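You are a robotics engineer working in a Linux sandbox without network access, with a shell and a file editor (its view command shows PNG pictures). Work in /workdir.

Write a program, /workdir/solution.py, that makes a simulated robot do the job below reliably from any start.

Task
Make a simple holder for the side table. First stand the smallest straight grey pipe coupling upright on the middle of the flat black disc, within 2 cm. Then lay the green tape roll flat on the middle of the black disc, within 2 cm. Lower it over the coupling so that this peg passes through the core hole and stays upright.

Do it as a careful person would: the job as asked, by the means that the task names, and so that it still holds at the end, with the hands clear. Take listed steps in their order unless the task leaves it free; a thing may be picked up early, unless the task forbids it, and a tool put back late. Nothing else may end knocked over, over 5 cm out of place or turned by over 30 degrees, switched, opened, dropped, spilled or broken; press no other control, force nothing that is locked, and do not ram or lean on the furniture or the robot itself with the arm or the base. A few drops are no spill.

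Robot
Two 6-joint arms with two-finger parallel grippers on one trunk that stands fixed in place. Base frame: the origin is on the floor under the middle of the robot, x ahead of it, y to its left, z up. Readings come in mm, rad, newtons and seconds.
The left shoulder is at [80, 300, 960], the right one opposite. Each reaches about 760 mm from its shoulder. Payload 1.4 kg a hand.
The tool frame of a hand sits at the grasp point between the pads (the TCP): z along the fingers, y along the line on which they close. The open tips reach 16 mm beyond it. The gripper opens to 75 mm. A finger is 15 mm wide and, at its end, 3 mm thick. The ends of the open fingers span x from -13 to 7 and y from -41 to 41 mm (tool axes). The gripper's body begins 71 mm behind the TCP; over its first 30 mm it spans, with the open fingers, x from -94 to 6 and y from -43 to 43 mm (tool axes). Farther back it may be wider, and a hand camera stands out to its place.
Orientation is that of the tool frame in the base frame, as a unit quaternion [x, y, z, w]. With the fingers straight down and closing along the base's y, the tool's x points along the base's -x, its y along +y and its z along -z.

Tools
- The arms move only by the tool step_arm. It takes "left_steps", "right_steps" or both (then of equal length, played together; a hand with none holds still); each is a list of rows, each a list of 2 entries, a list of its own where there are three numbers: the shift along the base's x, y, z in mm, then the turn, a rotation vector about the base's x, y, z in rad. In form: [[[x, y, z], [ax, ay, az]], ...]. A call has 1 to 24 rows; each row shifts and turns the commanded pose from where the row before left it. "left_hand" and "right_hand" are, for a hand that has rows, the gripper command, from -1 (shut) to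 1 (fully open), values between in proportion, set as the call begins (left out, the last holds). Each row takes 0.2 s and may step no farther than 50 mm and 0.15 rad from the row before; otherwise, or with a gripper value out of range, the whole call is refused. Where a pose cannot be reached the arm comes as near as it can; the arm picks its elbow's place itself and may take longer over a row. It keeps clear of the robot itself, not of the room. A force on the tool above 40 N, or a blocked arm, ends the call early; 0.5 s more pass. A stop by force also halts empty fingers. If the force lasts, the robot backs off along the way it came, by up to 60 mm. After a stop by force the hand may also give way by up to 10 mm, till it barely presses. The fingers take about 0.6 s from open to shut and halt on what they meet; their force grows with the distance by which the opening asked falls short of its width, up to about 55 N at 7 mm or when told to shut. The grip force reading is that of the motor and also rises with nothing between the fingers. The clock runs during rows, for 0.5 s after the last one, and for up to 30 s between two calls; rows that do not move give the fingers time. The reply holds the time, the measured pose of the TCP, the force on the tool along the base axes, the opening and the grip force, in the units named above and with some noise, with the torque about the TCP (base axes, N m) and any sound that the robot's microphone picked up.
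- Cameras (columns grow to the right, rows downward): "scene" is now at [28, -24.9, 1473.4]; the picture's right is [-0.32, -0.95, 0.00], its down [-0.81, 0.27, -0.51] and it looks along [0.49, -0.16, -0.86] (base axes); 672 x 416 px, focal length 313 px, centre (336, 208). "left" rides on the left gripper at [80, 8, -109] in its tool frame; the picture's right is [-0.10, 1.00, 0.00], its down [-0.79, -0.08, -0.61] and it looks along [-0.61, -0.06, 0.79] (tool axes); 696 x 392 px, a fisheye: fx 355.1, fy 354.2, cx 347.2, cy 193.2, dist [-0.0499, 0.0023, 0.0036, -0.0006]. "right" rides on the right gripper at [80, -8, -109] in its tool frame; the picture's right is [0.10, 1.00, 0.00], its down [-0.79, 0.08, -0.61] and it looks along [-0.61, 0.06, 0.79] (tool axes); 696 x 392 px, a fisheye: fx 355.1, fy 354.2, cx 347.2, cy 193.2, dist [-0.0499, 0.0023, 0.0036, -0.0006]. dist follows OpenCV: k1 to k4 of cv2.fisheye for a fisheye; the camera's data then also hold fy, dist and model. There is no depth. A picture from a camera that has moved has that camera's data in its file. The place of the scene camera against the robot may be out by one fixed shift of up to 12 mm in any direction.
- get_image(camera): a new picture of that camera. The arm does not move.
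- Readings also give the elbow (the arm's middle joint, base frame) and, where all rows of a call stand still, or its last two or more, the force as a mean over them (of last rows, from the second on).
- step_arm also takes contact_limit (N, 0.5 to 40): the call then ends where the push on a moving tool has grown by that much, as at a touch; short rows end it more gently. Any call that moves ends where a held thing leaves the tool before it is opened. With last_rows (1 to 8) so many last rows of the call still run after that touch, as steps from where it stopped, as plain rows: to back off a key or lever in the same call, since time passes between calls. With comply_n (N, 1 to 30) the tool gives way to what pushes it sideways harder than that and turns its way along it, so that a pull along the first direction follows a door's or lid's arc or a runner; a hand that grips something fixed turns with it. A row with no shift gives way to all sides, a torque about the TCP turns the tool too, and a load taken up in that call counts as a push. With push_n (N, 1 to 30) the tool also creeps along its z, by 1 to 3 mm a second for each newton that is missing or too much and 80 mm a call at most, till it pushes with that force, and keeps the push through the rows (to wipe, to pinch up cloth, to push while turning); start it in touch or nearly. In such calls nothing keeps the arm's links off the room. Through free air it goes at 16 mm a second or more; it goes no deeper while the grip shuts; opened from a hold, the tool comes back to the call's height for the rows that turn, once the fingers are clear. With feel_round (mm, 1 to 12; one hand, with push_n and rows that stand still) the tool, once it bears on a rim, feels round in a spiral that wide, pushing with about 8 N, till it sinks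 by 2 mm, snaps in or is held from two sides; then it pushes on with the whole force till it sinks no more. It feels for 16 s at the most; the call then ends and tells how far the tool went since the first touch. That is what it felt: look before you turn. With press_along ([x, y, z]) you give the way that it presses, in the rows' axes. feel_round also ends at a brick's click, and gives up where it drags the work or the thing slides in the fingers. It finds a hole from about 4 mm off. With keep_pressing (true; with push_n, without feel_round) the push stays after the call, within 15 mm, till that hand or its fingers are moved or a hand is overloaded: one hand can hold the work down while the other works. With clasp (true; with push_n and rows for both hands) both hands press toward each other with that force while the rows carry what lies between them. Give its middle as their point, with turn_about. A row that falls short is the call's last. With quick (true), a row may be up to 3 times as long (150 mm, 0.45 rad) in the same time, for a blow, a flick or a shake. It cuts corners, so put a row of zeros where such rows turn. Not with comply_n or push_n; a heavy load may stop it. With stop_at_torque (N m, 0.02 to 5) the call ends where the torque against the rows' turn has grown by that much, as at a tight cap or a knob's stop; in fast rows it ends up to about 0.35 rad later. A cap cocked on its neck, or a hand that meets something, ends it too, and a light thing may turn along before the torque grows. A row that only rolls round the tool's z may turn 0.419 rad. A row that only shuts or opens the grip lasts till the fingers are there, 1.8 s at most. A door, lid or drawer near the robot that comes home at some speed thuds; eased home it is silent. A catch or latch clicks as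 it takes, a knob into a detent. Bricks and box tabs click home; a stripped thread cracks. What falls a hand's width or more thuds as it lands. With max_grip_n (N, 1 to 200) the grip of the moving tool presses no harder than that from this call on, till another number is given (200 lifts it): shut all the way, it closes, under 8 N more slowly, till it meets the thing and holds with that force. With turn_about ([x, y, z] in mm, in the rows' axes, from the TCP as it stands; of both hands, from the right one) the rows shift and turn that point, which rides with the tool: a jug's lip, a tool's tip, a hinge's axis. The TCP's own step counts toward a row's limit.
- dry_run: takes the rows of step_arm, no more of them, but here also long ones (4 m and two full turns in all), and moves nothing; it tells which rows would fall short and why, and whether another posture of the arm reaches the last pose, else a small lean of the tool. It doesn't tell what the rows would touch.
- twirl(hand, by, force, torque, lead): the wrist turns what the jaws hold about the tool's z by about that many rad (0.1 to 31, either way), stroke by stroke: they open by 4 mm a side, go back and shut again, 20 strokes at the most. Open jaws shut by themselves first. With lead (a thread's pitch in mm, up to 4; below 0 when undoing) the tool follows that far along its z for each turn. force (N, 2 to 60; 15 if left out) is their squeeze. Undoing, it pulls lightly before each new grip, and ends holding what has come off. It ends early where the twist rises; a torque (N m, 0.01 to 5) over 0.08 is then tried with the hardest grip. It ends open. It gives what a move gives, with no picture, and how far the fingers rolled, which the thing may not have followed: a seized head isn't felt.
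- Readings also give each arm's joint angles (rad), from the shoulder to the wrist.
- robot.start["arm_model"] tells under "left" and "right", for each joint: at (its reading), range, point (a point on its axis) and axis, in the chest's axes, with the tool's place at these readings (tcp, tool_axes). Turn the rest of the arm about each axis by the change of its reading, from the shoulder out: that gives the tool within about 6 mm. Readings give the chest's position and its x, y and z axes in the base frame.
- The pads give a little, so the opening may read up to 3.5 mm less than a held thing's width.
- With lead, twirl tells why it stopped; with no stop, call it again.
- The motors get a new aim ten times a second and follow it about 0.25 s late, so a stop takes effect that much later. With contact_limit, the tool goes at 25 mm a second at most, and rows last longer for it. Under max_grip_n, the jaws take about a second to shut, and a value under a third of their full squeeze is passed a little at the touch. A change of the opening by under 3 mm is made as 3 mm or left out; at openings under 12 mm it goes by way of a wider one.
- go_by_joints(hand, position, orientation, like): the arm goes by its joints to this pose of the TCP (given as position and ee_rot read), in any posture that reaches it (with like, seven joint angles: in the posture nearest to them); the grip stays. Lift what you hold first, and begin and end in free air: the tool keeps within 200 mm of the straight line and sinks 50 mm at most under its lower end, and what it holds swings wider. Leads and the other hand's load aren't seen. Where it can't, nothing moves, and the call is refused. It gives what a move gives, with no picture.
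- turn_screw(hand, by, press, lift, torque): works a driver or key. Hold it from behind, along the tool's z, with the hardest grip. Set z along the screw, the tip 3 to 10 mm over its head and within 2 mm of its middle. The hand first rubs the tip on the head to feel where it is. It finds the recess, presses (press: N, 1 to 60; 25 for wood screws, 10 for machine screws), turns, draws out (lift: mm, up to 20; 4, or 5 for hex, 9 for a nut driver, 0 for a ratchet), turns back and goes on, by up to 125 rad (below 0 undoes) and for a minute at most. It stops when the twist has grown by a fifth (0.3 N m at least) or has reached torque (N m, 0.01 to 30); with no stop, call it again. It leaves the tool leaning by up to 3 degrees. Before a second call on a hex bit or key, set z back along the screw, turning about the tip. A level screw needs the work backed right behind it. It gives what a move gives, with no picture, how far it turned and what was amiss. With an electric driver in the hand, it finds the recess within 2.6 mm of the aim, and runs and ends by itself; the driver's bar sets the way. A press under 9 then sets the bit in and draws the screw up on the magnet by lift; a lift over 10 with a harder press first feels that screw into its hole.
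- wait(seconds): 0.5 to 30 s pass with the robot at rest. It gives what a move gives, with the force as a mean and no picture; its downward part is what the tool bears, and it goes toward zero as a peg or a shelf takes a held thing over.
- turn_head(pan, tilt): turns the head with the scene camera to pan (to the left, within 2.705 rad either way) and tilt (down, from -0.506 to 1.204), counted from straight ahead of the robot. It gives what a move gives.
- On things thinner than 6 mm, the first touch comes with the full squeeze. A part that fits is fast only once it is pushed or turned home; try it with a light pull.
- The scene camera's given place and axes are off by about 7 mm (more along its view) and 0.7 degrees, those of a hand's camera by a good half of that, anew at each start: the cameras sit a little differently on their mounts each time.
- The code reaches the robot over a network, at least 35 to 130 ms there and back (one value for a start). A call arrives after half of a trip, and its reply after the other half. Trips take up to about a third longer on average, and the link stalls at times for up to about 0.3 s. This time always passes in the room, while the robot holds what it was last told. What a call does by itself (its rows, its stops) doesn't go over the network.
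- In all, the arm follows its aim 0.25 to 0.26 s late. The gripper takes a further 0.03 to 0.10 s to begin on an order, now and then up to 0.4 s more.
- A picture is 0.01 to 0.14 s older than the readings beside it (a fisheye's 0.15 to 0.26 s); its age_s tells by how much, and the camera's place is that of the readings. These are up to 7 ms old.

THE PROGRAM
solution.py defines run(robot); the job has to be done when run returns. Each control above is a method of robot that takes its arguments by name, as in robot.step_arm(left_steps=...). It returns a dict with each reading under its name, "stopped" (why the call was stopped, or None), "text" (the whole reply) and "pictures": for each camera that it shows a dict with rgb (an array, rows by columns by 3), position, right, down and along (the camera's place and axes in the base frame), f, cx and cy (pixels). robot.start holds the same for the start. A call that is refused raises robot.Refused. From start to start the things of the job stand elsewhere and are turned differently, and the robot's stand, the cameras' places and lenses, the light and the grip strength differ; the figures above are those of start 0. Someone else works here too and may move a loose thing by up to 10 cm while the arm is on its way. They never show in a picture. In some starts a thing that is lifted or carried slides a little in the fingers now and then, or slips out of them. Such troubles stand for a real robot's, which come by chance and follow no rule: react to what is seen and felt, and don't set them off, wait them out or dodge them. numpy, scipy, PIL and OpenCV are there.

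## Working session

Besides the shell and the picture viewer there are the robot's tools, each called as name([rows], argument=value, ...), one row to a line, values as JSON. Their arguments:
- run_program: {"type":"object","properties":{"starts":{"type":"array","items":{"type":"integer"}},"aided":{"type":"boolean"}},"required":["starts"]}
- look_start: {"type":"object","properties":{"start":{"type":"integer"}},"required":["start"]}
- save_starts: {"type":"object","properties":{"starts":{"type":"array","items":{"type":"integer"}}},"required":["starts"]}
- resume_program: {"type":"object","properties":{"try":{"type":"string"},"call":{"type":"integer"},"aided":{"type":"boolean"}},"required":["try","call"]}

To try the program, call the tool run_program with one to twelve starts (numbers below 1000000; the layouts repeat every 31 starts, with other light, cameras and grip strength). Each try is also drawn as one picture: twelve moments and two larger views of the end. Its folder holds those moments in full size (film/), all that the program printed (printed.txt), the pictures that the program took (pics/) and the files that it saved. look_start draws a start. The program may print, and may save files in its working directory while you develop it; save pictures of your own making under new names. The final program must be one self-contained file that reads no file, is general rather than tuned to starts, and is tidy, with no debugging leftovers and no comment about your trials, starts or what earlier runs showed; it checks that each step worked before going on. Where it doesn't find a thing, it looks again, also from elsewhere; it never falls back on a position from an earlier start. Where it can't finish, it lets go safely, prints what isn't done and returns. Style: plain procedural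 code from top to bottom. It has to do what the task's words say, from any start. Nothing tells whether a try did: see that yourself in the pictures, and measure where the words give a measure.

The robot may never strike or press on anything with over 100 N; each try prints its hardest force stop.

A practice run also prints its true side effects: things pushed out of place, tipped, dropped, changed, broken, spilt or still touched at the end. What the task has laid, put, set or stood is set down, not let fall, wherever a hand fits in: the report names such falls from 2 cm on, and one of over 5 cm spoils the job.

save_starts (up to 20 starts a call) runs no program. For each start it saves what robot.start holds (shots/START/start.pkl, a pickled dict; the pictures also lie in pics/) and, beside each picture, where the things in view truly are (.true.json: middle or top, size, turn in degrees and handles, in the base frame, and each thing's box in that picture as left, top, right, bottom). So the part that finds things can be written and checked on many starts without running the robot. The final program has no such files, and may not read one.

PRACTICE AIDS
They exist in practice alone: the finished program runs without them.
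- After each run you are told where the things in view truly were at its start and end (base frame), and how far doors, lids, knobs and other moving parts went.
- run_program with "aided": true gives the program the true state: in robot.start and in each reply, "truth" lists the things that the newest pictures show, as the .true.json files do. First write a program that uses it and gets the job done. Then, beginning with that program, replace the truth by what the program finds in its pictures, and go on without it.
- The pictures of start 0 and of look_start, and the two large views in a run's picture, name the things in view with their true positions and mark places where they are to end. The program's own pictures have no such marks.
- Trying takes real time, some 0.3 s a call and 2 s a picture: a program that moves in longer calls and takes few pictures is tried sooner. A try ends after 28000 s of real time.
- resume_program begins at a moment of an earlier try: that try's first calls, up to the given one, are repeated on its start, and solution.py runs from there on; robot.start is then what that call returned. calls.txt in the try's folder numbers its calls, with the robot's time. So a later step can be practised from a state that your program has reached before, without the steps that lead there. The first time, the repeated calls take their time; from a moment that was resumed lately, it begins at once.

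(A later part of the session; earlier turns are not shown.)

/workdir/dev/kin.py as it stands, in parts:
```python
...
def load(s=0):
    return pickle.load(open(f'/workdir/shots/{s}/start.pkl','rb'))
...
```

```bash
cd /workdir; cat dev/fb.py; cat solution.py; cat runs/004_start2/printed.txt | head -120; ls runs/004_start2/pics; ls shots/0 shots/0/pics; cat shots/0/pics/000_scene.true.json | head -80
```

```text
from bundle import *
from fing import mount
np.set_printoptions(suppress=True,linewidth=200,precision=1)
# vertices: inner base, inner mid, tip top, tip low inner, tip low outer, outer1, outer2, corner, back
V=np.array([[[-45,2,-35],[-22,.5,-7],[-4,0,13],[7,0,13],[7,3,13],[7,8,-18],[7,22,-47],[7,25,-66],[-30,25,-70]],
            [[-45,2,-35],[-22,.5,-7],[-4,0,13],[7,0,13],[7,3,13],[7,8,-18],[7,23,-52],[7,25,-65],[-30,25,-65]]],float)
N=[8,8,4,2,10,10,5,4]
def model(V,w,h):
    P=[];T=[];O=[]
    for f,side in enumerate((1,-1)):
        sg=side*(1 if h=='left' else -1)
        v=V[f]*[1,sg,1]+[0,sg*w/2,0]
        for k,n in enumerate(N):
            s=(np.arange(n)+.5)/n*.86+.07
            P.append(v[k]+np.outer(s,v[k+1]-v[k]));T.append(np.tile(v[k+1]-v[k],(n,1)))
            O.append(np.tile([0,-sg,0] if k<3 else [1,0,1] if k==3 else [0,sg,0],(n,1)))
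    return np.concatenate(P),np.concatenate(T),np.concatenate(O).astype(float)
groups=[]
for s in range(31):
    d=pickle.load(open(f'/workdir/shots/{s}/start.pkl','rb'))
    for h in('left','right'):
        vs=[(d['pictures'][h],d[h+'_grip_width'])]
        if s in(2,4): vs+=[(x[2],x[3][h+'_grip_width']) for x in pics(f'/workdir/runs/004_start{s}') if x[0]=='imgfinger' and x[1]==h][:4]
        A,t=mount(h);groups.append(dict(s=s,h=h,A=A,t=t.copy(),A0=A,t0=t,vs=[(p,w,chans(p)[:2]) for p,w in vs]))
for g in groups:
    p,w,ch=g['vs'][0];P,T,O=model(V,w,g['h']);uv,n=image(p,g['A'],g['t'],P,T,O)
    gy,gx=np.gradient(cv2.GaussianBlur(ch[1],(0,0),2.5))
    r=np.arange(-12,12.1,1.5);sh=np.stack(np.meshgrid(r,r,r),-1).reshape(-1,3)
    q=np.round(proj(p,((P[None]-g['t']-sh[:,None])@g['A']).reshape(-1,3))).astype(int).reshape(len(sh),-1,2);x=np.clip(q[...,0],0,695);y=np.clip(q[...,1],0,391)
    g['t']=g['t']+sh[np.tanh(-(gx[y,x]*n[:,0]+gy[y,x]*n[:,1])/3).sum(1).argmax()]
from scipy.sparse import lil_matrix
V0=V.copy()
for reach in(6,4,3,2,2):
    obs=[];views=[]
    for i,g in enumerate(groups):
        for p,w,ch in g['vs']:
            P,T,O=model(V,w,g['h']);uv,n=image(p,g['A'],g['t'],P,T,O);off,ok,b=edges(ch,np.ones(len(P),int),uv,n,reach)
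            obs.append((i,p,w,uv+off[:,None]*n,n,ok));views.append(dict(p=p,uv=uv,ok=ok))
    def f(x):
        VV=V+x[:V.size].reshape(V.shape);y=x[V.size:].reshape(-1,6);r=[]
        As=Ro.from_rotvec(y[:,:3]/100).as_matrix()
        for (i,p,w,e,n,ok),v in zip(obs,views):
            g=groups[i];v['r']=((proj(p,(model(VV,w,g['h'])[0]-g['t']-y[i,3:])@As[i]@g['A'])-e)*n).sum(1)*ok;r.append(v['r'])
        for i,g in enumerate(groups): r+=[(g['t']+y[i,3:]-g['t0'])/3.5*.2,Ro.from_matrix(As[i]@g['A']@g['A0'].T).as_rotvec()/.006*.4]
        return np.concatenate(r+[(VV-V0).ravel()*.03])
    nx=V.size+6*len(groups);sp=lil_matrix((len(f(np.zeros(nx))),nx),dtype=int);k=0
    for o in obs: m=len(o[3]);sp[k:k+m,:V.size]=1;sp[k:k+m,V.size+6*o[0]:V.size+6*o[0]+6]=1;k+=m
    for i in range(len(groups)): sp[k:k+6,V.size+6*i:V.size+6*i+6]=1;k+=6
    for i in range(V.size): sp[k+i,i]=1
    from scipy.optimize._numdiff import approx_derivative,group_columns
    x=np.zeros(nx);gc=group_columns(sp);nd=sum(len(o[3]) for o in obs)
    for it in range(3):
        r=f(x);Jm=approx_derivative(f,x,method='2-point',abs_step=1e-4,sparsity=(sp.tocsr(),gc)).toarray();wt=1/(1+(r/max(.4,reach/5))**2);wt[nd:]=1
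        x-=np.linalg.solve(Jm.T@(Jm*wt[:,None]),Jm.T@(r*wt))
    f(x);V=V+x[:V.size].reshape(V.shape)
    for g,y in zip(groups,x[V.size:].reshape(-1,6)): g['t']=g['t']+y[3:];g['A']=Ro.from_rotvec(y[:3]/100).as_matrix()@g['A']
print(V)
D=np.array([np.r_[g['t']-g['t0'],np.degrees(Ro.from_matrix(g['A']@g['A0'].T).as_rotvec())] for g in groups]);np.set_printoptions(precision=2);print(D[4:6],D[8:10],D.mean(0),D.std(0),abs(D).max(0))
print(np.median([np.median(abs(v['r'][v['ok']])) for v in views]))
draw([views[i] for i in(0,1,2,5,8,10,19,24,40)],'/tmp/m.png');np.save('V.npy',V);np.save('D.npy',D)
import numpy as np, pickle, cv2
from scipy.spatial.transform import Rotation as Ro
LOG=[]
def toolR(az,tilt,roll=0):
    R0=np.array([[-1,0,0],[0,1,0],[0,0,-1.]]).T
    return Ro.from_euler('z',az,degrees=True).as_matrix()@Ro.from_euler('y',-tilt,degrees=True).as_matrix()@R0@Ro.from_euler('z',roll,degrees=True).as_matrix()
S={}
def note(r,tag):
    S['r']=r; LOG.append((tag,r))
    return r
def pose(h):
    r=S['r']; return np.array(r[h+'_position']),Ro.from_quat(r[h+'_ee_rot']).as_matrix()
def move(robot,h,p,R,grip=None,step=30,rest=2,**kw):
    p0,R0=pose(h)
    d=np.array(p)-p0; w=Ro.from_matrix(R@R0.T).as_rotvec()
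    n=int(max(1,np.ceil(np.linalg.norm(d)/step),np.ceil(np.linalg.norm(w)/0.12)))
    rows=[[(d/n).tolist(),(w/n).tolist()]]*n+[[[0,0,0],[0,0,0]]]*rest
    a={h+'_steps':rows}
    if grip is not None:a[h+'_hand']=grip
    r=note(robot.step_arm(**a,**kw),'move')
    p1,R1=pose(h)
    print(h,'t',r['time'],'want',np.round(p,1),'err',np.round(p1-p,1),np.round(np.degrees(Ro.from_matrix(R1@R.T).as_rotvec()),1),'F',r[h+'_contact_force'],'T',r[h+'_wrist_torque'],'g',r[h+'_grip_width'],r['stopped'],list(r['pictures']))
    return r
def snap(robot,c,tag=''):
    r=robot.get_image(camera=c); LOG.append(('img'+tag,r)); return r
def dump():
    pickle.dump(LOG,open('log.pkl','wb'))
def azof(h,p):
    return np.degrees(np.arctan2(p[1]-(300 if h=='left' else -300),p[0]-60))
def dirv(az): return np.array([np.cos(np.radians(az)),np.sin(np.radians(az)),0])
CMD={}
def step(robot,h,d,w=(0,0,0),n=1,rest=1,tag='s',**kw):
    d=np.array(d,float);w=np.array(w,float)
    rows=[[(d/n).tolist(),(w/n).tolist()]]*n+[[[0,0,0],[0,0,0]]]*rest
    r=robot.step_arm(**{h+'_steps':rows},**kw)
    CMD[h]=(CMD[h][0]+d,Ro.from_rotvec(w).as_matrix()@CMD[h][1])
    r=dict(r);r['cmd']=dict(CMD);r['h']=h
    return note(r,tag)
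def goto(robot,h,p,R,**kw):
    d=np.array(p)-CMD[h][0]; w=Ro.from_matrix(R@CMD[h][1].T).as_rotvec()
    n=int(max(1,np.ceil(np.linalg.norm(d)/30),np.ceil(np.linalg.norm(w)/0.12)))
    return step(robot,h,d,w,n,2,'goto',**kw)
def run(robot):
    note(robot.start,'start')
    for h in('left','right'):
        CMD[h]=pose(h)
        p=pose(h)[0]; goto(robot,h,[p[0],p[1],990],pose(h)[1])
    for h,s in(('left',1),('right',-1)):
        goto(robot,h,[560,s*230,1040],toolR(-s*8,62))
        for g in (1,0.65,0.2,-0.28,-0.7,-1,1):
            step(robot,h,[0,0,0],rest=4,**{h+'_hand':g}); snap(robot,h,'finger')
    goto(robot,'left',[540,130,1010],toolR(-80,45))
    goto(robot,'right',[600,-20,1010],toolR(20,45)); snap(robot,'left','side')
    step(robot,'right',[0,0,0],rest=4,right_hand=-1); snap(robot,'left','side')
    goto(robot,'right',[600,-20,1010],toolR(20,60)); snap(robot,'left','side')
    goto(robot,'left',[450,300,1010],toolR(0,30))
    h='right'
    for r,t in((690,56),(560,32)):
        goto(robot,h,[60+r,-300,960],toolR(0,t),right_hand=1)
        for d,n in(([0,0,-3],10),([1,0,0],5),([-1,0,0],10),([1,0,0],5),([0,1,0],7),([0,-1,0],14),([0,1,0],7),([0,0,3],8),([0,0,-3],8)):
            for _ in range(n): step(robot,h,d)
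    for r in range(660,730,10):
        goto(robot,h,[60+r,-300,930],toolR(0,55)); print(r,S['r']['right_position'],S['r']['right_joint angles'],S['r']['stopped'])
    print(S['r']['text'])
    print(robot.dry_run(right_steps=[[[-60,0,0],[0,0,0]],[[20,0,0],[0,0,0]],[[20,0,0],[0,0,0]],[[60,0,0],[0,0,0]]]))
    goto(robot,h,[660,-300,980],toolR(0,55))
    print(S['r']['text'])
    r=robot.turn_head(pan=0,tilt=0.85); print(r['text'],r['pictures'].keys())
    snap(robot,'scene')
    dump()
660 [708.2, -286.1, 941.5] [0.021, 0.876, 0.0, 0.998, 0.295, 1.573, 0.007] None
670 [718.2, -286.4, 937.2] [0.021, 0.941, 0.0, 0.895, 0.339, 1.573, 0.007] None
680 [730.7, -286.8, 941.7] [0.019, 1.018, 0.0, 0.74, 0.408, 1.573, 0.007] None
690 [740.3, -286.1, 936.9] [0.021, 1.124, 0.0, 0.545, 0.506, 1.573, 0.007] None
700 [744.2, -286.0, 926.1] [0.021, 1.25, 0.0, 0.323, 0.625, 1.573, 0.007] None
710 [749.0, -285.8, 930.5] [0.021, 1.271, 0.0, 0.283, 0.62, 1.573, 0.007] None
720 [747.7, -286.1, 926.0] [0.021, 1.269, 0.0, 0.295, 0.62, 1.573, 0.007] None
time: 216.3
left_position: [451.4, 299.6, 1010.6]
left_ee_rot: [0.001, 0.966, 0.0, 0.26]
left_contact_force: [0.3, -0.2, 0.3]
left_wrist_torque: [0.0, -0.02, -0.02]
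left_grip_width: 75.0
left_gripper_force: 0.1
left_joint angles: [0.0, 0.143, 0.0, 1.592, 0.881, 1.571, -0.002]
left_elbow: [118.0, 299.9, 1220.9]
right_position: [747.7, -286.1, 926.0]
right_ee_rot: [-0.006, 0.887, 0.006, 0.461]
right_contact_force: [2.6, 0.1, -0.9]
right_wrist_torque: [0.05, 0.05, -0.03]
right_grip_width: 75.0
right_gripper_force: 0.1
right_joint angles: [0.021, 1.269, 0.0, 0.295, 0.62, 1.573, 0.007]
right_elbow: [331.9, -294.1, 1037.9]
right hand out of reach, approached as far as the arm can: row 1 (row 1: the arm is stretched; short by 10.0 mm and 0.0 rad)
right joints allow a turn about the tool's z of: [2.094, -2.094]
chest position: [-0.0, -0.0, 960.0]
chest axes: [[1.0, 0.0, 0.0], [0.0, 1.0, 0.0], [0.0, 0.0, 1.0]]
head pan, tilt: [-0.213, 0.867]
{'stopped': None, 'text': 'right hand would fall short: row 4 (row 4: the arm is stretched; short by 41.0 mm and 0.0 rad; no clear posture reaches the last pose from here; it does with the tool turned by [0.017, -0.524, 0.0] rad about the base axes)', 'right hand would fall short': 'row 4 (row 4: the arm is stretched; short by 41.0 mm and 0.0 rad; no clear posture reaches the last pose from here; it does with the tool turned by [0.017, -0.524, 0.0] rad about the base axes)', 'truth': [{'name': 'pipe coupling', 'centre': [635.0, 209.0, 880.0], 'size': [28.0, 27.0, 39.0], 'yaw': -144.0, 'tilt': 0, 'foot_top_z': [860.0, 899.0]}, {'name': 'reactor disc', 'centre': [646.0, 67.0, 863.0], 'size': [150.0, 143.0, 6.0], 'yaw': -100.0, 'tilt': 0, 'foot_top_z': [860.0, 866.0]}, {'name': 'insulating tape', 'centre': [538.0, -100.0, 869.0], 'size': [62.0, 62.0, 19.0], 'yaw': -35.0, 'tilt': 0, 'foot_top_z': [860.0, 879.0]}, {'name': 'thread tape', 'centre': [730.0, -167.0, 868.0], 'size': [52.0, 49.0, 16.0], 'yaw': -180.0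, 'tilt': 0, 'foot_top_z': [860.0, 876.0]}, {'name': 'parts tray', 'centre': [720.0, 620.0, 915.0], 'size': [300.0, 400.0, 110.0], 'yaw': -177.0, 'tilt': 0, 'foot_top_z': [860.0, 970.0]}, {'name': 'pipe elbow', 'centre': [786.0, 545.0, 883.0], 'size': [68.0, 68.0, 38.0], 'yaw': -167.0, 'tilt': 0, 'foot_top_z': [864.0, 902.0]}], 'pictures': {}}
time: 218.4
left_position: [451.4, 299.6, 1010.6]
left_ee_rot: [0.001, 0.966, 0.0, 0.26]
left_contact_force: [0.2, 0.6, 0.6]
left_mean force: [0.71, 0.34, 0.05]
left_wrist_torque: [0.03, -0.01, -0.07]
left_grip_width: 75.0
left_gripper_force: 0.2
left_joint angles: [0.0, 0.143, 0.0, 1.592, 0.881, 1.571, -0.002]
left_elbow: [118.0, 299.9, 1220.9]
right_position: [624.6, -286.8, 985.9]
right_ee_rot: [-0.007, 0.881, 0.006, 0.473]
right_contact_force: [-10.2, -1.2, -2.7]
right_mean force: [-1.98, -0.4, -0.88]
right_wrist_torque: [0.01, -0.09, 0.05]
right_grip_width: 75.0
right_gripper_force: 0.0
right_joint angles: [0.024, 0.471, 0.0, 1.501, 0.185, 1.574, 0.007]
right_elbow: [200.0, -297.1, 1195.0]
right joints allow a turn about the tool's z of: [2.094, -2.094]
chest position: [-0.0, -0.0, 960.0]
chest axes: [[1.0, 0.0, 0.0], [0.0, 1.0, 0.0], [0.0, 0.0, 1.0]]
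head pan, tilt: [-0.213, 0.867]
time: 219.7
left_position: [451.4, 299.6, 1010.6]
left_ee_rot: [0.001, 0.966, 0.0, 0.26]
left_contact_force: [-0.4, 0.3, 0.4]
left_wrist_torque: [0.0, -0.01, 0.01]
left_grip_width: 75.0
left_gripper_force: 0.0
left_joint angles: [0.0, 0.143, 0.0, 1.592, 0.881, 1.571, -0.002]
left_elbow: [118.0, 299.9, 1220.9]
right_position: [622.2, -286.6, 982.4]
right_ee_rot: [-0.007, 0.885, 0.005, 0.466]
right_contact_force: [-9.1, -0.6, -2.8]
right_wrist_torque: [0.04, -0.09, 0.02]
right_grip_width: 75.0
right_gripper_force: 0.2
right_joint angles: [0.024, 0.471, 0.0, 1.501, 0.199, 1.574, 0.007]
right_elbow: [200.0, -297.1, 1195.0]
chest position: [-0.0, -0.0, 960.0]
chest axes: [[1.0, 0.0, 0.0], [0.0, 1.0, 0.0], [0.0, 0.0, 1.0]]
head pan, tilt: [0.002, 0.848] dict_keys([])
000_left.json
000_left.png
000_right.json
000_right.png
000_scene.json
000_scene.png
006_left.json
006_left.png
008_left.json
008_left.png
011_left.json
011_left.png
013_left.json
013_left.png
015_left.json
015_left.png
018_left.json
018_left.png
020_left.json
020_left.png
024_right.json
024_right.png
026_right.json
026_right.png
029_right.json
029_right.png
031_right.json
031_right.png
033_right.json
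033_right.png
036_right.json
036_right.png
038_right.json
038_right.png
042_left.json
042_left.png
044_left.json
044_left.png
047_left.json
047_left.png
233_scene.json
233_scene.png
shots/0:
pics
start.pkl

shots/0/pics:
000_left.json
000_left.png
000_left.true.json
000_right.json
000_right.png
000_right.true.json
000_scene.json
000_scene.png
000_scene.true.json
{"time_s": 0.0, "things": [{"name": "pipe coupling", "centre": [640.0, 51.0, 880.0], "size": [28.0, 27.0, 39.0], "yaw": 164.0, "tilt": 0, "foot_top_z": [860.0, 899.0], "box": [222, 134, 237, 153]}, {"name": "reactor disc", "centre": [542.0, -119.0, 863.0], "size": [150.0, 143.0, 6.0], "yaw": -95.0, "tilt": 0, "foot_top_z": [860.0, 866.0], "box": [273, 136, 337, 187]}, {"name": "insulating tape", "centre": [530.0, -340.0, 869.0], "size": [62.0, 62.0, 19.0], "yaw": -176.0, "tilt": 0, "foot_top_z": [860.0, 879.0]}, {"name": "thread tape", "centre": [730.0, -396.0, 868.0], "size": [52.0, 49.0, 16.0], "yaw": -180.0, "tilt": 0, "foot_top_z": [860.0, 876.0], "box": [370, 82, 378, 97]}]}
```

View /workdir/start0/pics/000_scene.png

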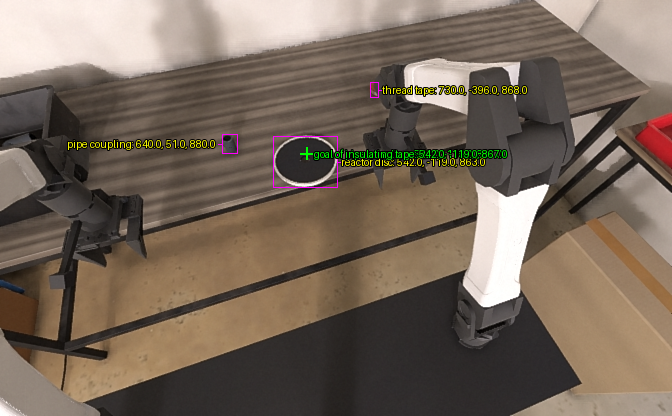

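```bash
cd /workdir/dev; cat > /tmp/a.py <<'E'
import pickle,numpy as np,json
from scipy.spatial.transform import Rotation as Ro
np.set_printoptions(suppress=True,linewidth=200,precision=1)
L=pickle.load(open('/workdir/runs/004_start4/log.pkl','rb'))
k=0
for tag,r in L:
    if 'cmd' in r and r['h']=='right' and r['cmd']['right'][0][1]<-280 and r['cmd']['right'][0][0]>700 and k<62:
        k+=1
        c,R=r['cmd']['right'];p=np.array(r['right_position']);Q=Ro.from_quat(r['right_ee_rot']).as_matrix()
        print(c,p,np.degrees(Ro.from_matrix(Q@R.T).as_rotvec()),np.array(r['right_joint angles'])[[0,1,3,4,5]].tolist(),r['right_contact_force'])
for s in range(31):
    th={}
    for c in ['scene','left','right']:
        for t in json.load(open(f'/workdir/shots/{s}/pics/000_{c}.true.json'))['things']:
            if t['size'][0]!=40: th[t['name']]=np.array(t['centre'])[:2]
    g=lambda n: th.get(n,np.array([np.nan]*2))
    d=lambda a,b: round(float(np.linalg.norm(g(a)-g(b))),0)
    rr=lambda n:[int(np.nan_to_num(np.linalg.norm(g(n)-[60,y]))) for y in(300,-300)]
    print(s,'peg',g('pipe coupling'),rr('pipe coupling'),'disc',g('reactor disc'),rr('reactor disc'),'roll',g('insulating tape'),rr('insulating tape'),'tt',g('thread tape'),'pd',d('pipe coupling','reactor disc'),'rd',d('insulating tape','reactor disc'),'rt',d('insulating tape','thread tape'),'tray',g('parts tray'))
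E
python3 /tmp/a.py
```

```text
[ 750. -300.  960.] [ 742.5 -287.5  974.3] [ 0.  -1.5  0.7] [0.019, 1.19, 0.286, 0.66, 1.578] [-1.3, 0.3, 0.7]
[ 750. -300.  957.] [ 739.7 -287.7  948.1] [0.  1.3 0.7] [0.019, 1.199, 0.344, 0.644, 1.576] [2.1, 0.9, -0.8]
[ 750. -300.  954.] [ 740.  -287.9  946.7] [0.  1.  0.7] [0.019, 1.168, 0.415, 0.599, 1.576] [4.9, 0.6, -0.6]
[ 750. -300.  951.] [ 740.5 -287.9  942.8] [0.  1.  0.7] [0.019, 1.162, 0.442, 0.578, 1.576] [5.9, 0.8, 0.7]
[ 750. -300.  948.] [ 740.5 -287.8  939.7] [0.  0.9 0.7] [0.019, 1.145, 0.49, 0.545, 1.576] [7.3, 0.4, 1.1]
[ 750. -300.  945.] [ 741.  -287.4  937.8] [-0.   0.8  0.8] [0.019, 1.141, 0.506, 0.532, 1.576] [6.3, -0.5, 0.0]
[ 750. -300.  942.] [ 740.  -287.4  932.9] [0.1 1.  0.8] [0.019, 1.129, 0.545, 0.508, 1.576] [8.1, 0.4, 0.9]
[ 750. -300.  939.] [ 740.4 -287.9  931.9] [0.  1.  0.7] [0.019, 1.127, 0.557, 0.496, 1.576] [8.3, -0.7, 0.4]
[ 750. -300.  936.] [ 739.7 -287.7  927.8] [0.  1.  0.7] [0.019, 1.121, 0.585, 0.478, 1.576] [6.7, -1.0, 1.2]
[ 750. -300.  933.] [ 739.7 -287.7  924.6] [0.  1.1 0.7] [0.019, 1.115, 0.606, 0.461, 1.576] [9.0, -0.2, 0.0]
[ 750. -300.  930.] [ 739.3 -287.1  921. ] [0.1 1.1 0.8] [0.021, 1.11, 0.63, 0.443, 1.576] [1.8, 0.0, -0.3]
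[ 751. -300.  930.] [ 739.6 -287.6  922.5] [0.  1.  0.7] [0.019, 1.112, 0.623, 0.447, 1.576] [-2.8, -0.1, -1.7]
[ 752. -300.  930.] [ 741.  -288.   926.4] [0.  0.5 0.7] [0.019, 1.112, 0.613, 0.449, 1.576] [-4.7, 0.6, -1.7]
[ 753. -300.  930.] [ 742.9 -287.8  934.1] [ 0.  -0.2  0.7] [0.019, 1.117, 0.581, 0.463, 1.576] [-4.8, -1.0, -0.9]
[ 754. -300.  930.] [ 743.8 -287.8  936.7] [ 0.  -0.5  0.7] [0.019, 1.121, 0.565, 0.469, 1.576] [-7.8, -0.8, -0.7]
[ 755. -300.  930.] [ 745.7 -287.9  937.9] [ 0.  -0.7  0.7] [0.019, 1.134, 0.536, 0.482, 1.576] [-7.8, -0.7, -0.7]
[ 754. -300.  930.] [ 745.8 -287.9  937.9] [ 0.  -0.7  0.7] [0.019, 1.136, 0.536, 0.482, 1.576] [-6.6, -1.0, -1.3]
[ 753. -300.  930.] [ 744.9 -288.1  934.1] [ 0.  -0.5  0.7] [0.017, 1.131, 0.553, 0.473, 1.576] [3.6, 0.0, 1.2]
[ 752. -300.  930.] [ 742.9 -288.   926.8] [0.  0.5 0.7] [0.019, 1.127, 0.581, 0.461, 1.576] [4.9, 0.9, 0.4]
[ 751. -300.  930.] [ 741.2 -287.9  921.4] [0.  0.9 0.7] [0.019, 1.122, 0.607, 0.45, 1.576] [9.3, 0.8, 0.1]
[ 750. -300.  930.] [ 740.6 -287.9  921.1] [0.  0.9 0.7] [0.019, 1.117, 0.618, 0.445, 1.576] [15.6, 1.2, 1.4]
[ 749. -300.  930.] [ 739.6 -288.   920.8] [0.  1.  0.7] [0.019, 1.11, 0.632, 0.44, 1.576] [9.2, -0.2, 0.1]
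[ 748. -300.  930.] [ 738.6 -288.1  920.5] [0.  1.1 0.7] [0.019, 1.101, 0.648, 0.433, 1.576] [8.3, 0.7, -0.3]
[ 747. -300.  930.] [ 737.6 -288.   920.3] [0.  1.1 0.7] [0.017, 1.094, 0.665, 0.426, 1.576] [8.2, 0.2, 0.4]
[ 746. -300.  930.] [ 736.8 -288.1  921.1] [0.  1.1 0.7] [0.017, 1.086, 0.677, 0.421, 1.576] [9.2, 0.3, 0.1]
[ 745. -300.  930.] [ 735.4 -288.5  921.2] [0.  1.  0.7] [0.017, 1.07, 0.707, 0.405, 1.576] [8.2, 0.4, 0.8]
[ 746. -300.  930.] [ 735.7 -287.6  923.5] [0.  0.8 0.7] [0.019, 1.072, 0.698, 0.408, 1.576] [8.2, 0.0, 0.2]
[ 747. -300.  930.] [ 736.8 -288.5  925.9] [0.  0.6 0.7] [0.017, 1.073, 0.689, 0.412, 1.576] [-3.4, 0.1, -0.9]
[ 748. -300.  930.] [ 738.3 -288.5  931.7] [0.  0.1 0.7] [0.017, 1.073, 0.672, 0.419, 1.576] [-5.5, -0.3, -1.8]
[ 749. -300.  930.] [ 739.3 -288.1  934.1] [ 0.  -0.3  0.7] [0.017, 1.075, 0.663, 0.421, 1.576] [-6.9, 0.8, -0.7]
[ 750. -300.  930.] [ 741.  -288.1  938.2] [ 0.  -0.7  0.7] [0.019, 1.082, 0.637, 0.431, 1.576] [-9.1, 0.4, -1.1]
[ 750. -299.  930.] [ 741.3 -287.6  938.9] [ 0.  -0.8  0.7] [0.019, 1.084, 0.63, 0.435, 1.576] [-8.5, 0.3, -0.4]
[ 750. -298.  930.] [ 741.4 -286.8  938.8] [ 0.1 -0.8  0.8] [0.021, 1.084, 0.632, 0.435, 1.576] [-2.1, -0.6, -0.4]
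[ 750. -297.  930.] [ 741.3 -286.2  938.9] [ 0.1 -0.8  0.8] [0.021, 1.084, 0.632, 0.435, 1.576] [-5.5, 0.1, -0.6]
[ 750. -296.  930.] [ 741.3 -285.9  938.9] [ 0.  -0.8  0.9] [0.021, 1.084, 0.632, 0.435, 1.576] [-6.1, 0.7, -0.2]
[ 750. -295.  930.] [ 741.3 -285.4  939. ] [ 0.  -0.8  0.9] [0.023, 1.084, 0.632, 0.435, 1.576] [-2.8, -0.6, -0.2]
[ 750. -294.  930.] [ 741.3 -285.2  938.9] [ 0.  -0.8  0.9] [0.023, 1.084, 0.632, 0.435, 1.576] [-2.1, -0.7, 0.1]
[ 750. -293.  930.] [ 741.3 -284.   939.6] [ 0.  -0.7  0.9] [0.024, 1.087, 0.623, 0.442, 1.578] [3.7, -0.2, 1.2]
[ 750. -294.  930.] [ 741.2 -284.1  938.7] [ 0.  -0.7  0.9] [0.024, 1.089, 0.621, 0.442, 1.578] [-8.1, 0.5, -0.2]
[ 750. -295.  930.] [ 741.2 -283.9  938.8] [ 0.  -0.7  0.9] [0.024, 1.089, 0.621, 0.442, 1.578] [-4.3, -0.6, -0.1]
[ 750. -296.  930.] [ 741.3 -284.9  939. ] [ 0.  -0.7  0.9] [0.023, 1.087, 0.623, 0.442, 1.578] [1.0, 0.0, 0.7]
[ 750. -297.  930.] [ 741.2 -284.9  938.9] [ 0.  -0.7  0.9] [0.023, 1.087, 0.623, 0.442, 1.578] [1.1, -0.9, 1.5]
[ 750. -298.  930.] [ 741.2 -285.8  938.8] [-0.  -0.7  0.8] [0.023, 1.087, 0.623, 0.442, 1.578] [2.1, -0.1, 1.8]
[ 750. -299.  930.] [ 741.4 -286.6  938.5] [ 0.  -0.6  0.7] [0.021, 1.089, 0.623, 0.442, 1.578] [-0.3, -0.7, 1.5]
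[ 750. -300.  930.] [ 741.4 -286.9  938.5] [ 0.  -0.6  0.7] [0.021, 1.089, 0.621, 0.442, 1.576] [-4.1, 0.5, 0.1]
[ 750. -301.  930.] [ 741.1 -288.3  935.9] [-0.1 -0.5  0.6] [0.019, 1.089, 0.63, 0.436, 1.576] [-9.4, 0.3, -1.7]
[ 750. -302.  930.] [ 741.3 -289.1  936.4] [-0.1 -0.5  0.6] [0.017, 1.089, 0.63, 0.436, 1.576] [-0.7, 1.0, 0.1]
[ 750. -303.  930.] [ 741.1 -289.9  936.1] [ 0.1 -0.5  0.6] [0.016, 1.089, 0.628, 0.438, 1.576] [-7.3, 0.4, -0.9]
[ 750. -304.  930.] [ 741.2 -290.9  936.3] [-0.  -0.5  0.5] [0.014, 1.089, 0.628, 0.438, 1.574] [-3.9, 0.6, 0.3]
[ 750. -305.  930.] [ 741.2 -292.   936.5] [-0.  -0.5  0.5] [0.012, 1.089, 0.63, 0.436, 1.573] [2.2, 0.4, 0.4]
[ 750. -306.  930.] [ 741.2 -293.4  936.3] [-0.  -0.5  0.5] [0.01, 1.089, 0.628, 0.438, 1.571] [-3.3, 0.8, -0.4]
[ 750. -307.  930.] [ 741.2 -293.6  936.3] [-0.  -0.5  0.5] [0.009, 1.089, 0.63, 0.438, 1.571] [-1.5, 1.1, 0.3]
[ 750. -306.  930.] [ 741.1 -293.6  936.3] [-0.  -0.5  0.5] [0.009, 1.089, 0.63, 0.438, 1.571] [-0.7, 0.3, 0.6]
[ 750. -305.  930.] [ 741.1 -293.3  936.6] [ 0.  -0.5  0.4] [0.01, 1.091, 0.627, 0.44, 1.571] [-5.9, 0.7, -0.8]
[ 750. -304.  930.] [ 741.  -293.   936.5] [ 0.  -0.5  0.4] [0.01, 1.089, 0.627, 0.44, 1.571] [-2.1, 0.0, -0.1]
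[ 750. -303.  930.] [ 741.  -291.8  936.4] [ 0.1 -0.5  0.6] [0.012, 1.089, 0.628, 0.44, 1.571] [-1.2, 0.0, 1.0]
[ 750. -302.  930.] [ 741.  -291.8  936.4] [ 0.1 -0.5  0.6] [0.012, 1.089, 0.628, 0.44, 1.571] [-1.4, 0.3, -0.1]
[ 750. -301.  930.] [ 741.  -290.5  936.2] [ 0.  -0.4  0.7] [0.014, 1.089, 0.627, 0.44, 1.573] [-3.3, 0.4, -0.2]
[ 750. -300.  930.] [ 741.1 -290.   936.3] [ 0.  -0.4  0.7] [0.016, 1.089, 0.627, 0.44, 1.573] [-3.0, -1.1, -0.3]
[ 750. -300.  933.] [ 741.4 -290.7  940.1] [ 0.  -0.6  0.7] [0.014, 1.091, 0.613, 0.449, 1.573] [3.8, 0.0, 0.0]
[ 750. -300.  936.] [ 740.7 -289.9  940.1] [ 0.  -0.5  0.7] [0.014, 1.093, 0.607, 0.457, 1.573] [-6.6, -0.2, -0.7]
[ 750. -300.  939.] [ 740.8 -290.6  946.1] [ 0.  -0.6  0.7] [0.014, 1.094, 0.581, 0.478, 1.573] [3.4, 0.1, 0.4]
0 peg [640.  51.] [631, 677] disc [ 542. -119.] [638, 514] roll [ 530. -340.] [794, 471] tt [ 730. -396.] pd 196.0 rd 221.0 rt 208.0 tray [nan nan]
1 peg [583. 218.] [529, 736] disc [687. -82.] [734, 663] roll [ 630. -377.] [885, 575] tt [ 730. -336.] pd 318.0 rd 300.0 rt 108.0 tray [nan nan]
2 peg [635. 209.] [582, 767] disc [646.  67.] [630, 691] roll [ 538. -100.] [623, 518] tt [ 730. -167.] pd 142.0 rd 199.0 rt 203.0 tray [nan nan]
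3 peg [559. 143.] [523, 667] disc [ 715. -154.] [796, 671] roll [ 724. -284.] [884, 664] tt [ 730. -422.] pd 335.0 rd 130.0 rt 138.0 tray [720. 570.]
4 peg [573. 306.] [513, 793] disc [674. 149.] [632, 760] roll [519. -66.] [587, 515] tt [ 730. -179.] pd 187.0 rd 265.0 rt 239.0 tray [720. 570.]
5 peg [544. 370.] [489, 826] disc [703. 285.] [643, 869] roll [653.  79.] [632, 703] tt [730. -35.] pd 180.0 rd 212.0 rt 138.0 tray [nan nan]
6 peg [623. 276.] [563, 805] disc [581.  79.] [565, 644] roll [710. -96.] [761, 681] tt [ 730. -187.] pd 201.0 rd 217.0 rt 93.0 tray [720. 570.]
7 peg [535. 165.] [493, 664] disc [687. 106.] [656, 746] roll [ 595. -234.] [755, 539] tt [ 730. -203.] pd 163.0 rd 352.0 rt 139.0 tray [nan nan]
8 peg [697. 205.] [644, 812] disc [631.  67.] [616, 678] roll [ 585. -229.] [745, 529] tt [ 706. -250.] pd 153.0 rd 300.0 rt 123.0 tray [nan nan]
9 peg [603. 124.] [570, 688] disc [718. -30.] [736, 711] roll [ 552. -197.] [699, 502] tt [ 730. -375.] pd 192.0 rd 235.0 rt 252.0 tray [nan nan]
10 peg [587. 255.] [528, 765] disc [647.  79.] [627, 698] roll [ 681. -161.] [773, 636] tt [ 708. -250.] pd 186.0 rd 242.0 rt 93.0 tray [nan nan]
11 peg [523.  45.] [528, 577] disc [ 747. -164.] [829, 700] roll [ 520. -214.] [689, 467] tt [ 730. -387.] pd 306.0 rd 232.0 rt 272.0 tray [720. 570.]
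12 peg [670.  65.] [653, 710] disc [ 572. -112.] [657, 545] roll [ 559. -329.] [802, 499] tt [ 730. -446.] pd 202.0 rd 217.0 rt 207.0 tray [nan nan]
13 peg [531. 155.] [492, 654] disc [732.  94.] [702, 778] roll [ 572. -263.] [760, 513] tt [ 730. -250.] pd 210.0 rd 391.0 rt 159.0 tray [720. 520.]
14 peg [649. 377.] [594, 897] disc [741. 180.] [691, 833] roll [603.  -3.] [621, 618] tt [730. -61.] pd 217.0 rd 229.0 rt 140.0 tray [nan nan]
15 peg [604.  56.] [596, 650] disc [ 706. -108.] [764, 673] roll [ 686. -353.] [904, 628] tt [ 780. -384.] pd 193.0 rd 246.0 rt 99.0 tray [nan nan]
16 peg [532. 168.] [490, 664] disc [685.  73.] [664, 727] roll [572. -81.] [638, 556] tt [ 683. -250.] pd 180.0 rd 191.0 rt 202.0 tray [nan nan]
17 peg [592. 325.] [532, 820] disc [643. 150.] [601, 736] roll [ 555. -111.] [643, 529] tt [ 730. -151.] pd 182.0 rd 275.0 rt 180.0 tray [nan nan]
18 peg [544. 145.] [508, 657] disc [735.  75.] [711, 772] roll [ 563. -114.] [651, 536] tt [ 772. -200.] pd 203.0 rd 256.0 rt 226.0 tray [nan nan]
19 peg [573. 409.] [524, 875] disc [575. 172.] [530, 698] roll [516.  33.] [528, 564] tt [ 730. -120.] pd 237.0 rd 151.0 rt 263.0 tray [nan nan]
20 peg [512. 228.] [457, 695] disc [719.  47.] [705, 744] roll [ 560. -251.] [744, 502] tt [ 730. -322.] pd 275.0 rd 338.0 rt 184.0 tray [nan nan]
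21 peg [669. 362.] [612, 899] disc [620. 214.] [566, 760] roll [550. -81.] [620, 536] tt [730. -69.] pd 156.0 rd 303.0 rt 180.0 tray [nan nan]
22 peg [603. 133.] [568, 694] disc [597. -73.] [653, 583] roll [ 574. -316.] [802, 514] tt [ 730. -342.] pd 206.0 rd 244.0 rt 158.0 tray [720. 570.]
23 peg [602. 368.] [546, 860] disc [630. 181.] [582, 745] roll [592. -20.] [620, 601] tt [730. -76.] pd 189.0 rd 205.0 rt 149.0 tray [nan nan]
24 peg [556. 324.] [496, 797] disc [606. 187.] [557, 731] roll [687. -56.] [721, 672] tt [ 773. -200.] pd 146.0 rd 256.0 rt 168.0 tray [nan nan]
25 peg [662. 281.] [602, 836] disc [661. -56.] [698, 648] roll [ 587. -248.] [760, 529] tt [ 730. -211.] pd 337.0 rd 206.0 rt 148.0 tray [nan nan]
26 peg [535. 159.] [495, 660] disc [652.  68.] [635, 697] roll [715. -69.] [751, 694] tt [ 730. -175.] pd 148.0 rd 151.0 rt 107.0 tray [720. 570.]
27 peg [594. 135.] [558, 688] disc [574. -96.] [648, 553] roll [ 698. -254.] [844, 639] tt [ 730. -367.] pd 232.0 rd 201.0 rt 117.0 tray [720. 570.]
28 peg [571. 259.] [512, 757] disc [654.  86.] [631, 708] roll [ 618. -233.] [771, 562] tt [ 780. -199.] pd 192.0 rd 321.0 rt 166.0 tray [nan nan]
29 peg [644. 126.] [609, 722] disc [ 758. -104.] [806, 724] roll [ 585. -334.] [823, 526] tt [ 730. -352.] pd 257.0 rd 288.0 rt 146.0 tray [nan nan]
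30 peg [661. 253.] [602, 816] disc [558.  -5.] [583, 578] roll [ 592. -253.] [767, 534] tt [ 761. -250.] pd 278.0 rd 250.0 rt 169.0 tray [nan nan]
```

```bash
cd /workdir/dev; cat > /tmp/a.py <<'E'
import pickle,numpy as np,json,sys
sys.path.insert(0,'/workdir/dev')
from kin import *
np.set_printoptions(suppress=True,linewidth=220,precision=1)
m=load(2)['arm_model']['right'];
for k,v in m.items():print(k,v)
for s in(2,4):
  L=pickle.load(open(f'/workdir/runs/004_start{s}/log.pkl','rb'))
  m=L[0][1]['arm_model']['right'];q=None;last=None
  for tag,r in L:
    if 'cmd' in r and r['h']=='right':
        c,R=r['cmd']['right'];p=np.array(r['right_position']);Q=Ro.from_quat(r['right_ee_rot']).as_matrix()
        if tag=='goto' or 'reach' in r['text'] or r['stopped']: print(s,tag,c,p-c,r['stopped'],[l for l in r['text'].split('\n') if 'reach' in l or 'clear' in l])
E
python3 /tmp/a.py
```

```text
at [0.00471, 0.46897, 0.0, 1.62961, 1.05715, 1.57795, -0.00419]
range [[-2.58309, 3.01942], [-1.53589, 2.05949], [0.0, 0.0], [0.03491, 3.05433], [-1.53589, 1.53589], [0.03491, 3.10669], [-2.05949, 2.05949]]
point [[60.0, -300.0, -40.9], [80.0, -299.9, 0.0], [80.0, -299.9, 0.0], [199.3, -299.3, 235.5], [441.2, -298.2, 163.9], [479.6, -298.1, 89.3], [439.6, -298.5, 54.6]]
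axis [[0.0, 0.0, 1.0], [-0.0046, 1.0, 0.0], [0.0, 0.0, 0.0], [-0.0046, 1.0, 0.0], [-0.0046, 1.0, 0.0], [-0.9999, -0.0046, 0.0143], [-0.0142, -0.0073, -0.9999]]
slides [False, False, False, False, False, False, False]
tcp [393.8, -299.8, -75.7]
tool_axes [[-0.9999, -0.0088, 0.0143], [-0.0089, 0.9999, -0.0072], [-0.0142, -0.0073, -0.9999]]
2 goto [ 393.8 -299.7  990. ] [-1.1 -0.4 -3.1] None []
2 goto [ 560. -230. 1040.] [ 0.7 -0.6 -1.8] None []
2 goto [ 600.  -20. 1010.] [ -3.4  -1.7 -23.4] None []
2 goto [ 600.  -20. 1010.] [ -2.   -2.3 -13. ] None []
2 goto [ 750. -300.  960.] [-12.8  12.7 -14.2] None ['right hand out of reach, approached as far as the arm can: row 11 (row 11: the arm is stretched; short by 17.0 mm and 0.017 rad)']
2 goto [ 620. -300.  960.] [-7.6 10.7 -3.7] None []
2 goto [ 720. -300.  930.] [-11.8  13.9  11.5] None []
2 goto [ 730. -300.  930.] [-11.8  13.6   7.2] None []
2 goto [ 740. -300.  930.] [-9.3 13.2 11.7] None []
2 goto [ 750. -300.  930.] [-9.7 13.9  6.9] None []
2 goto [ 760. -300.  930.] [-15.8  14.   -3.9] None ['right hand out of reach, approached as far as the arm can: row 1 (row 1: the arm is stretched; short by 4.0 mm and 0.0 rad)']
2 goto [ 770. -300.  930.] [-21.   14.2   0.5] None ['right hand out of reach, approached as far as the arm can: row 1 (row 1: the arm is stretched; short by 9.0 mm and 0.0 rad)']
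2 goto [ 780. -300.  930.] [-32.3  13.9  -4. ] None ['right hand out of reach, approached as far as the arm can: row 1 (row 1: the arm is stretched; short by 10.0 mm and 0.0 rad)']
2 goto [ 660. -300.  980.] [-35.4  13.2   5.9] None []
4 goto [ 396.7 -297.4  990. ] [ 0.1 -0.2 -0.6] None []
4 goto [ 560. -230. 1040.] [ 2.2 -0.8 -3.2] None []
4 goto [ 600.  -20. 1010.] [ 0.7 -2.6  3.8] None []
4 goto [ 600.  -20. 1010.] [ 2.1 -1.  -7.1] None []
4 goto [ 750. -300.  960.] [-7.5 12.5 14.3] None ['right hand out of reach, approached as far as the arm can: row 11 (row 11: the arm is stretched; short by 15.0 mm and 0.017 rad)']
4 goto [ 620. -300.  960.] [-7.7  9.8 -5.1] None []
4 goto [ 720. -300.  930.] [-11.3  12.    7.3] None []
4 goto [ 730. -300.  930.] [-9.5 11.4  7.2] None []
4 goto [ 740. -300.  930.] [-9.1 11.9  7.7] None []
4 goto [ 750. -300.  930.] [-8.9 11.6  8.1] None []
4 goto [ 760. -300.  930.] [-11.9  11.7  11.2] None ['right hand out of reach, approached as far as the arm can: row 1 (row 1: the arm is stretched; short by 3.0 mm and 0.0 rad)']
4 goto [ 770. -300.  930.] [-21.5  11.5   6.8] None ['right hand out of reach, approached as far as the arm can: row 1 (row 1: the arm is stretched; short by 10.0 mm and 0.0 rad)']
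4 goto [ 780. -300.  930.] [-31.7  11.5   6.5] None ['right hand out of reach, approached as far as the arm can: row 1 (row 1: the arm is stretched; short by 10.0 mm and 0.0 rad)']
4 goto [ 660. -300.  980.] [-30.1  10.4  -3.3] None []
```

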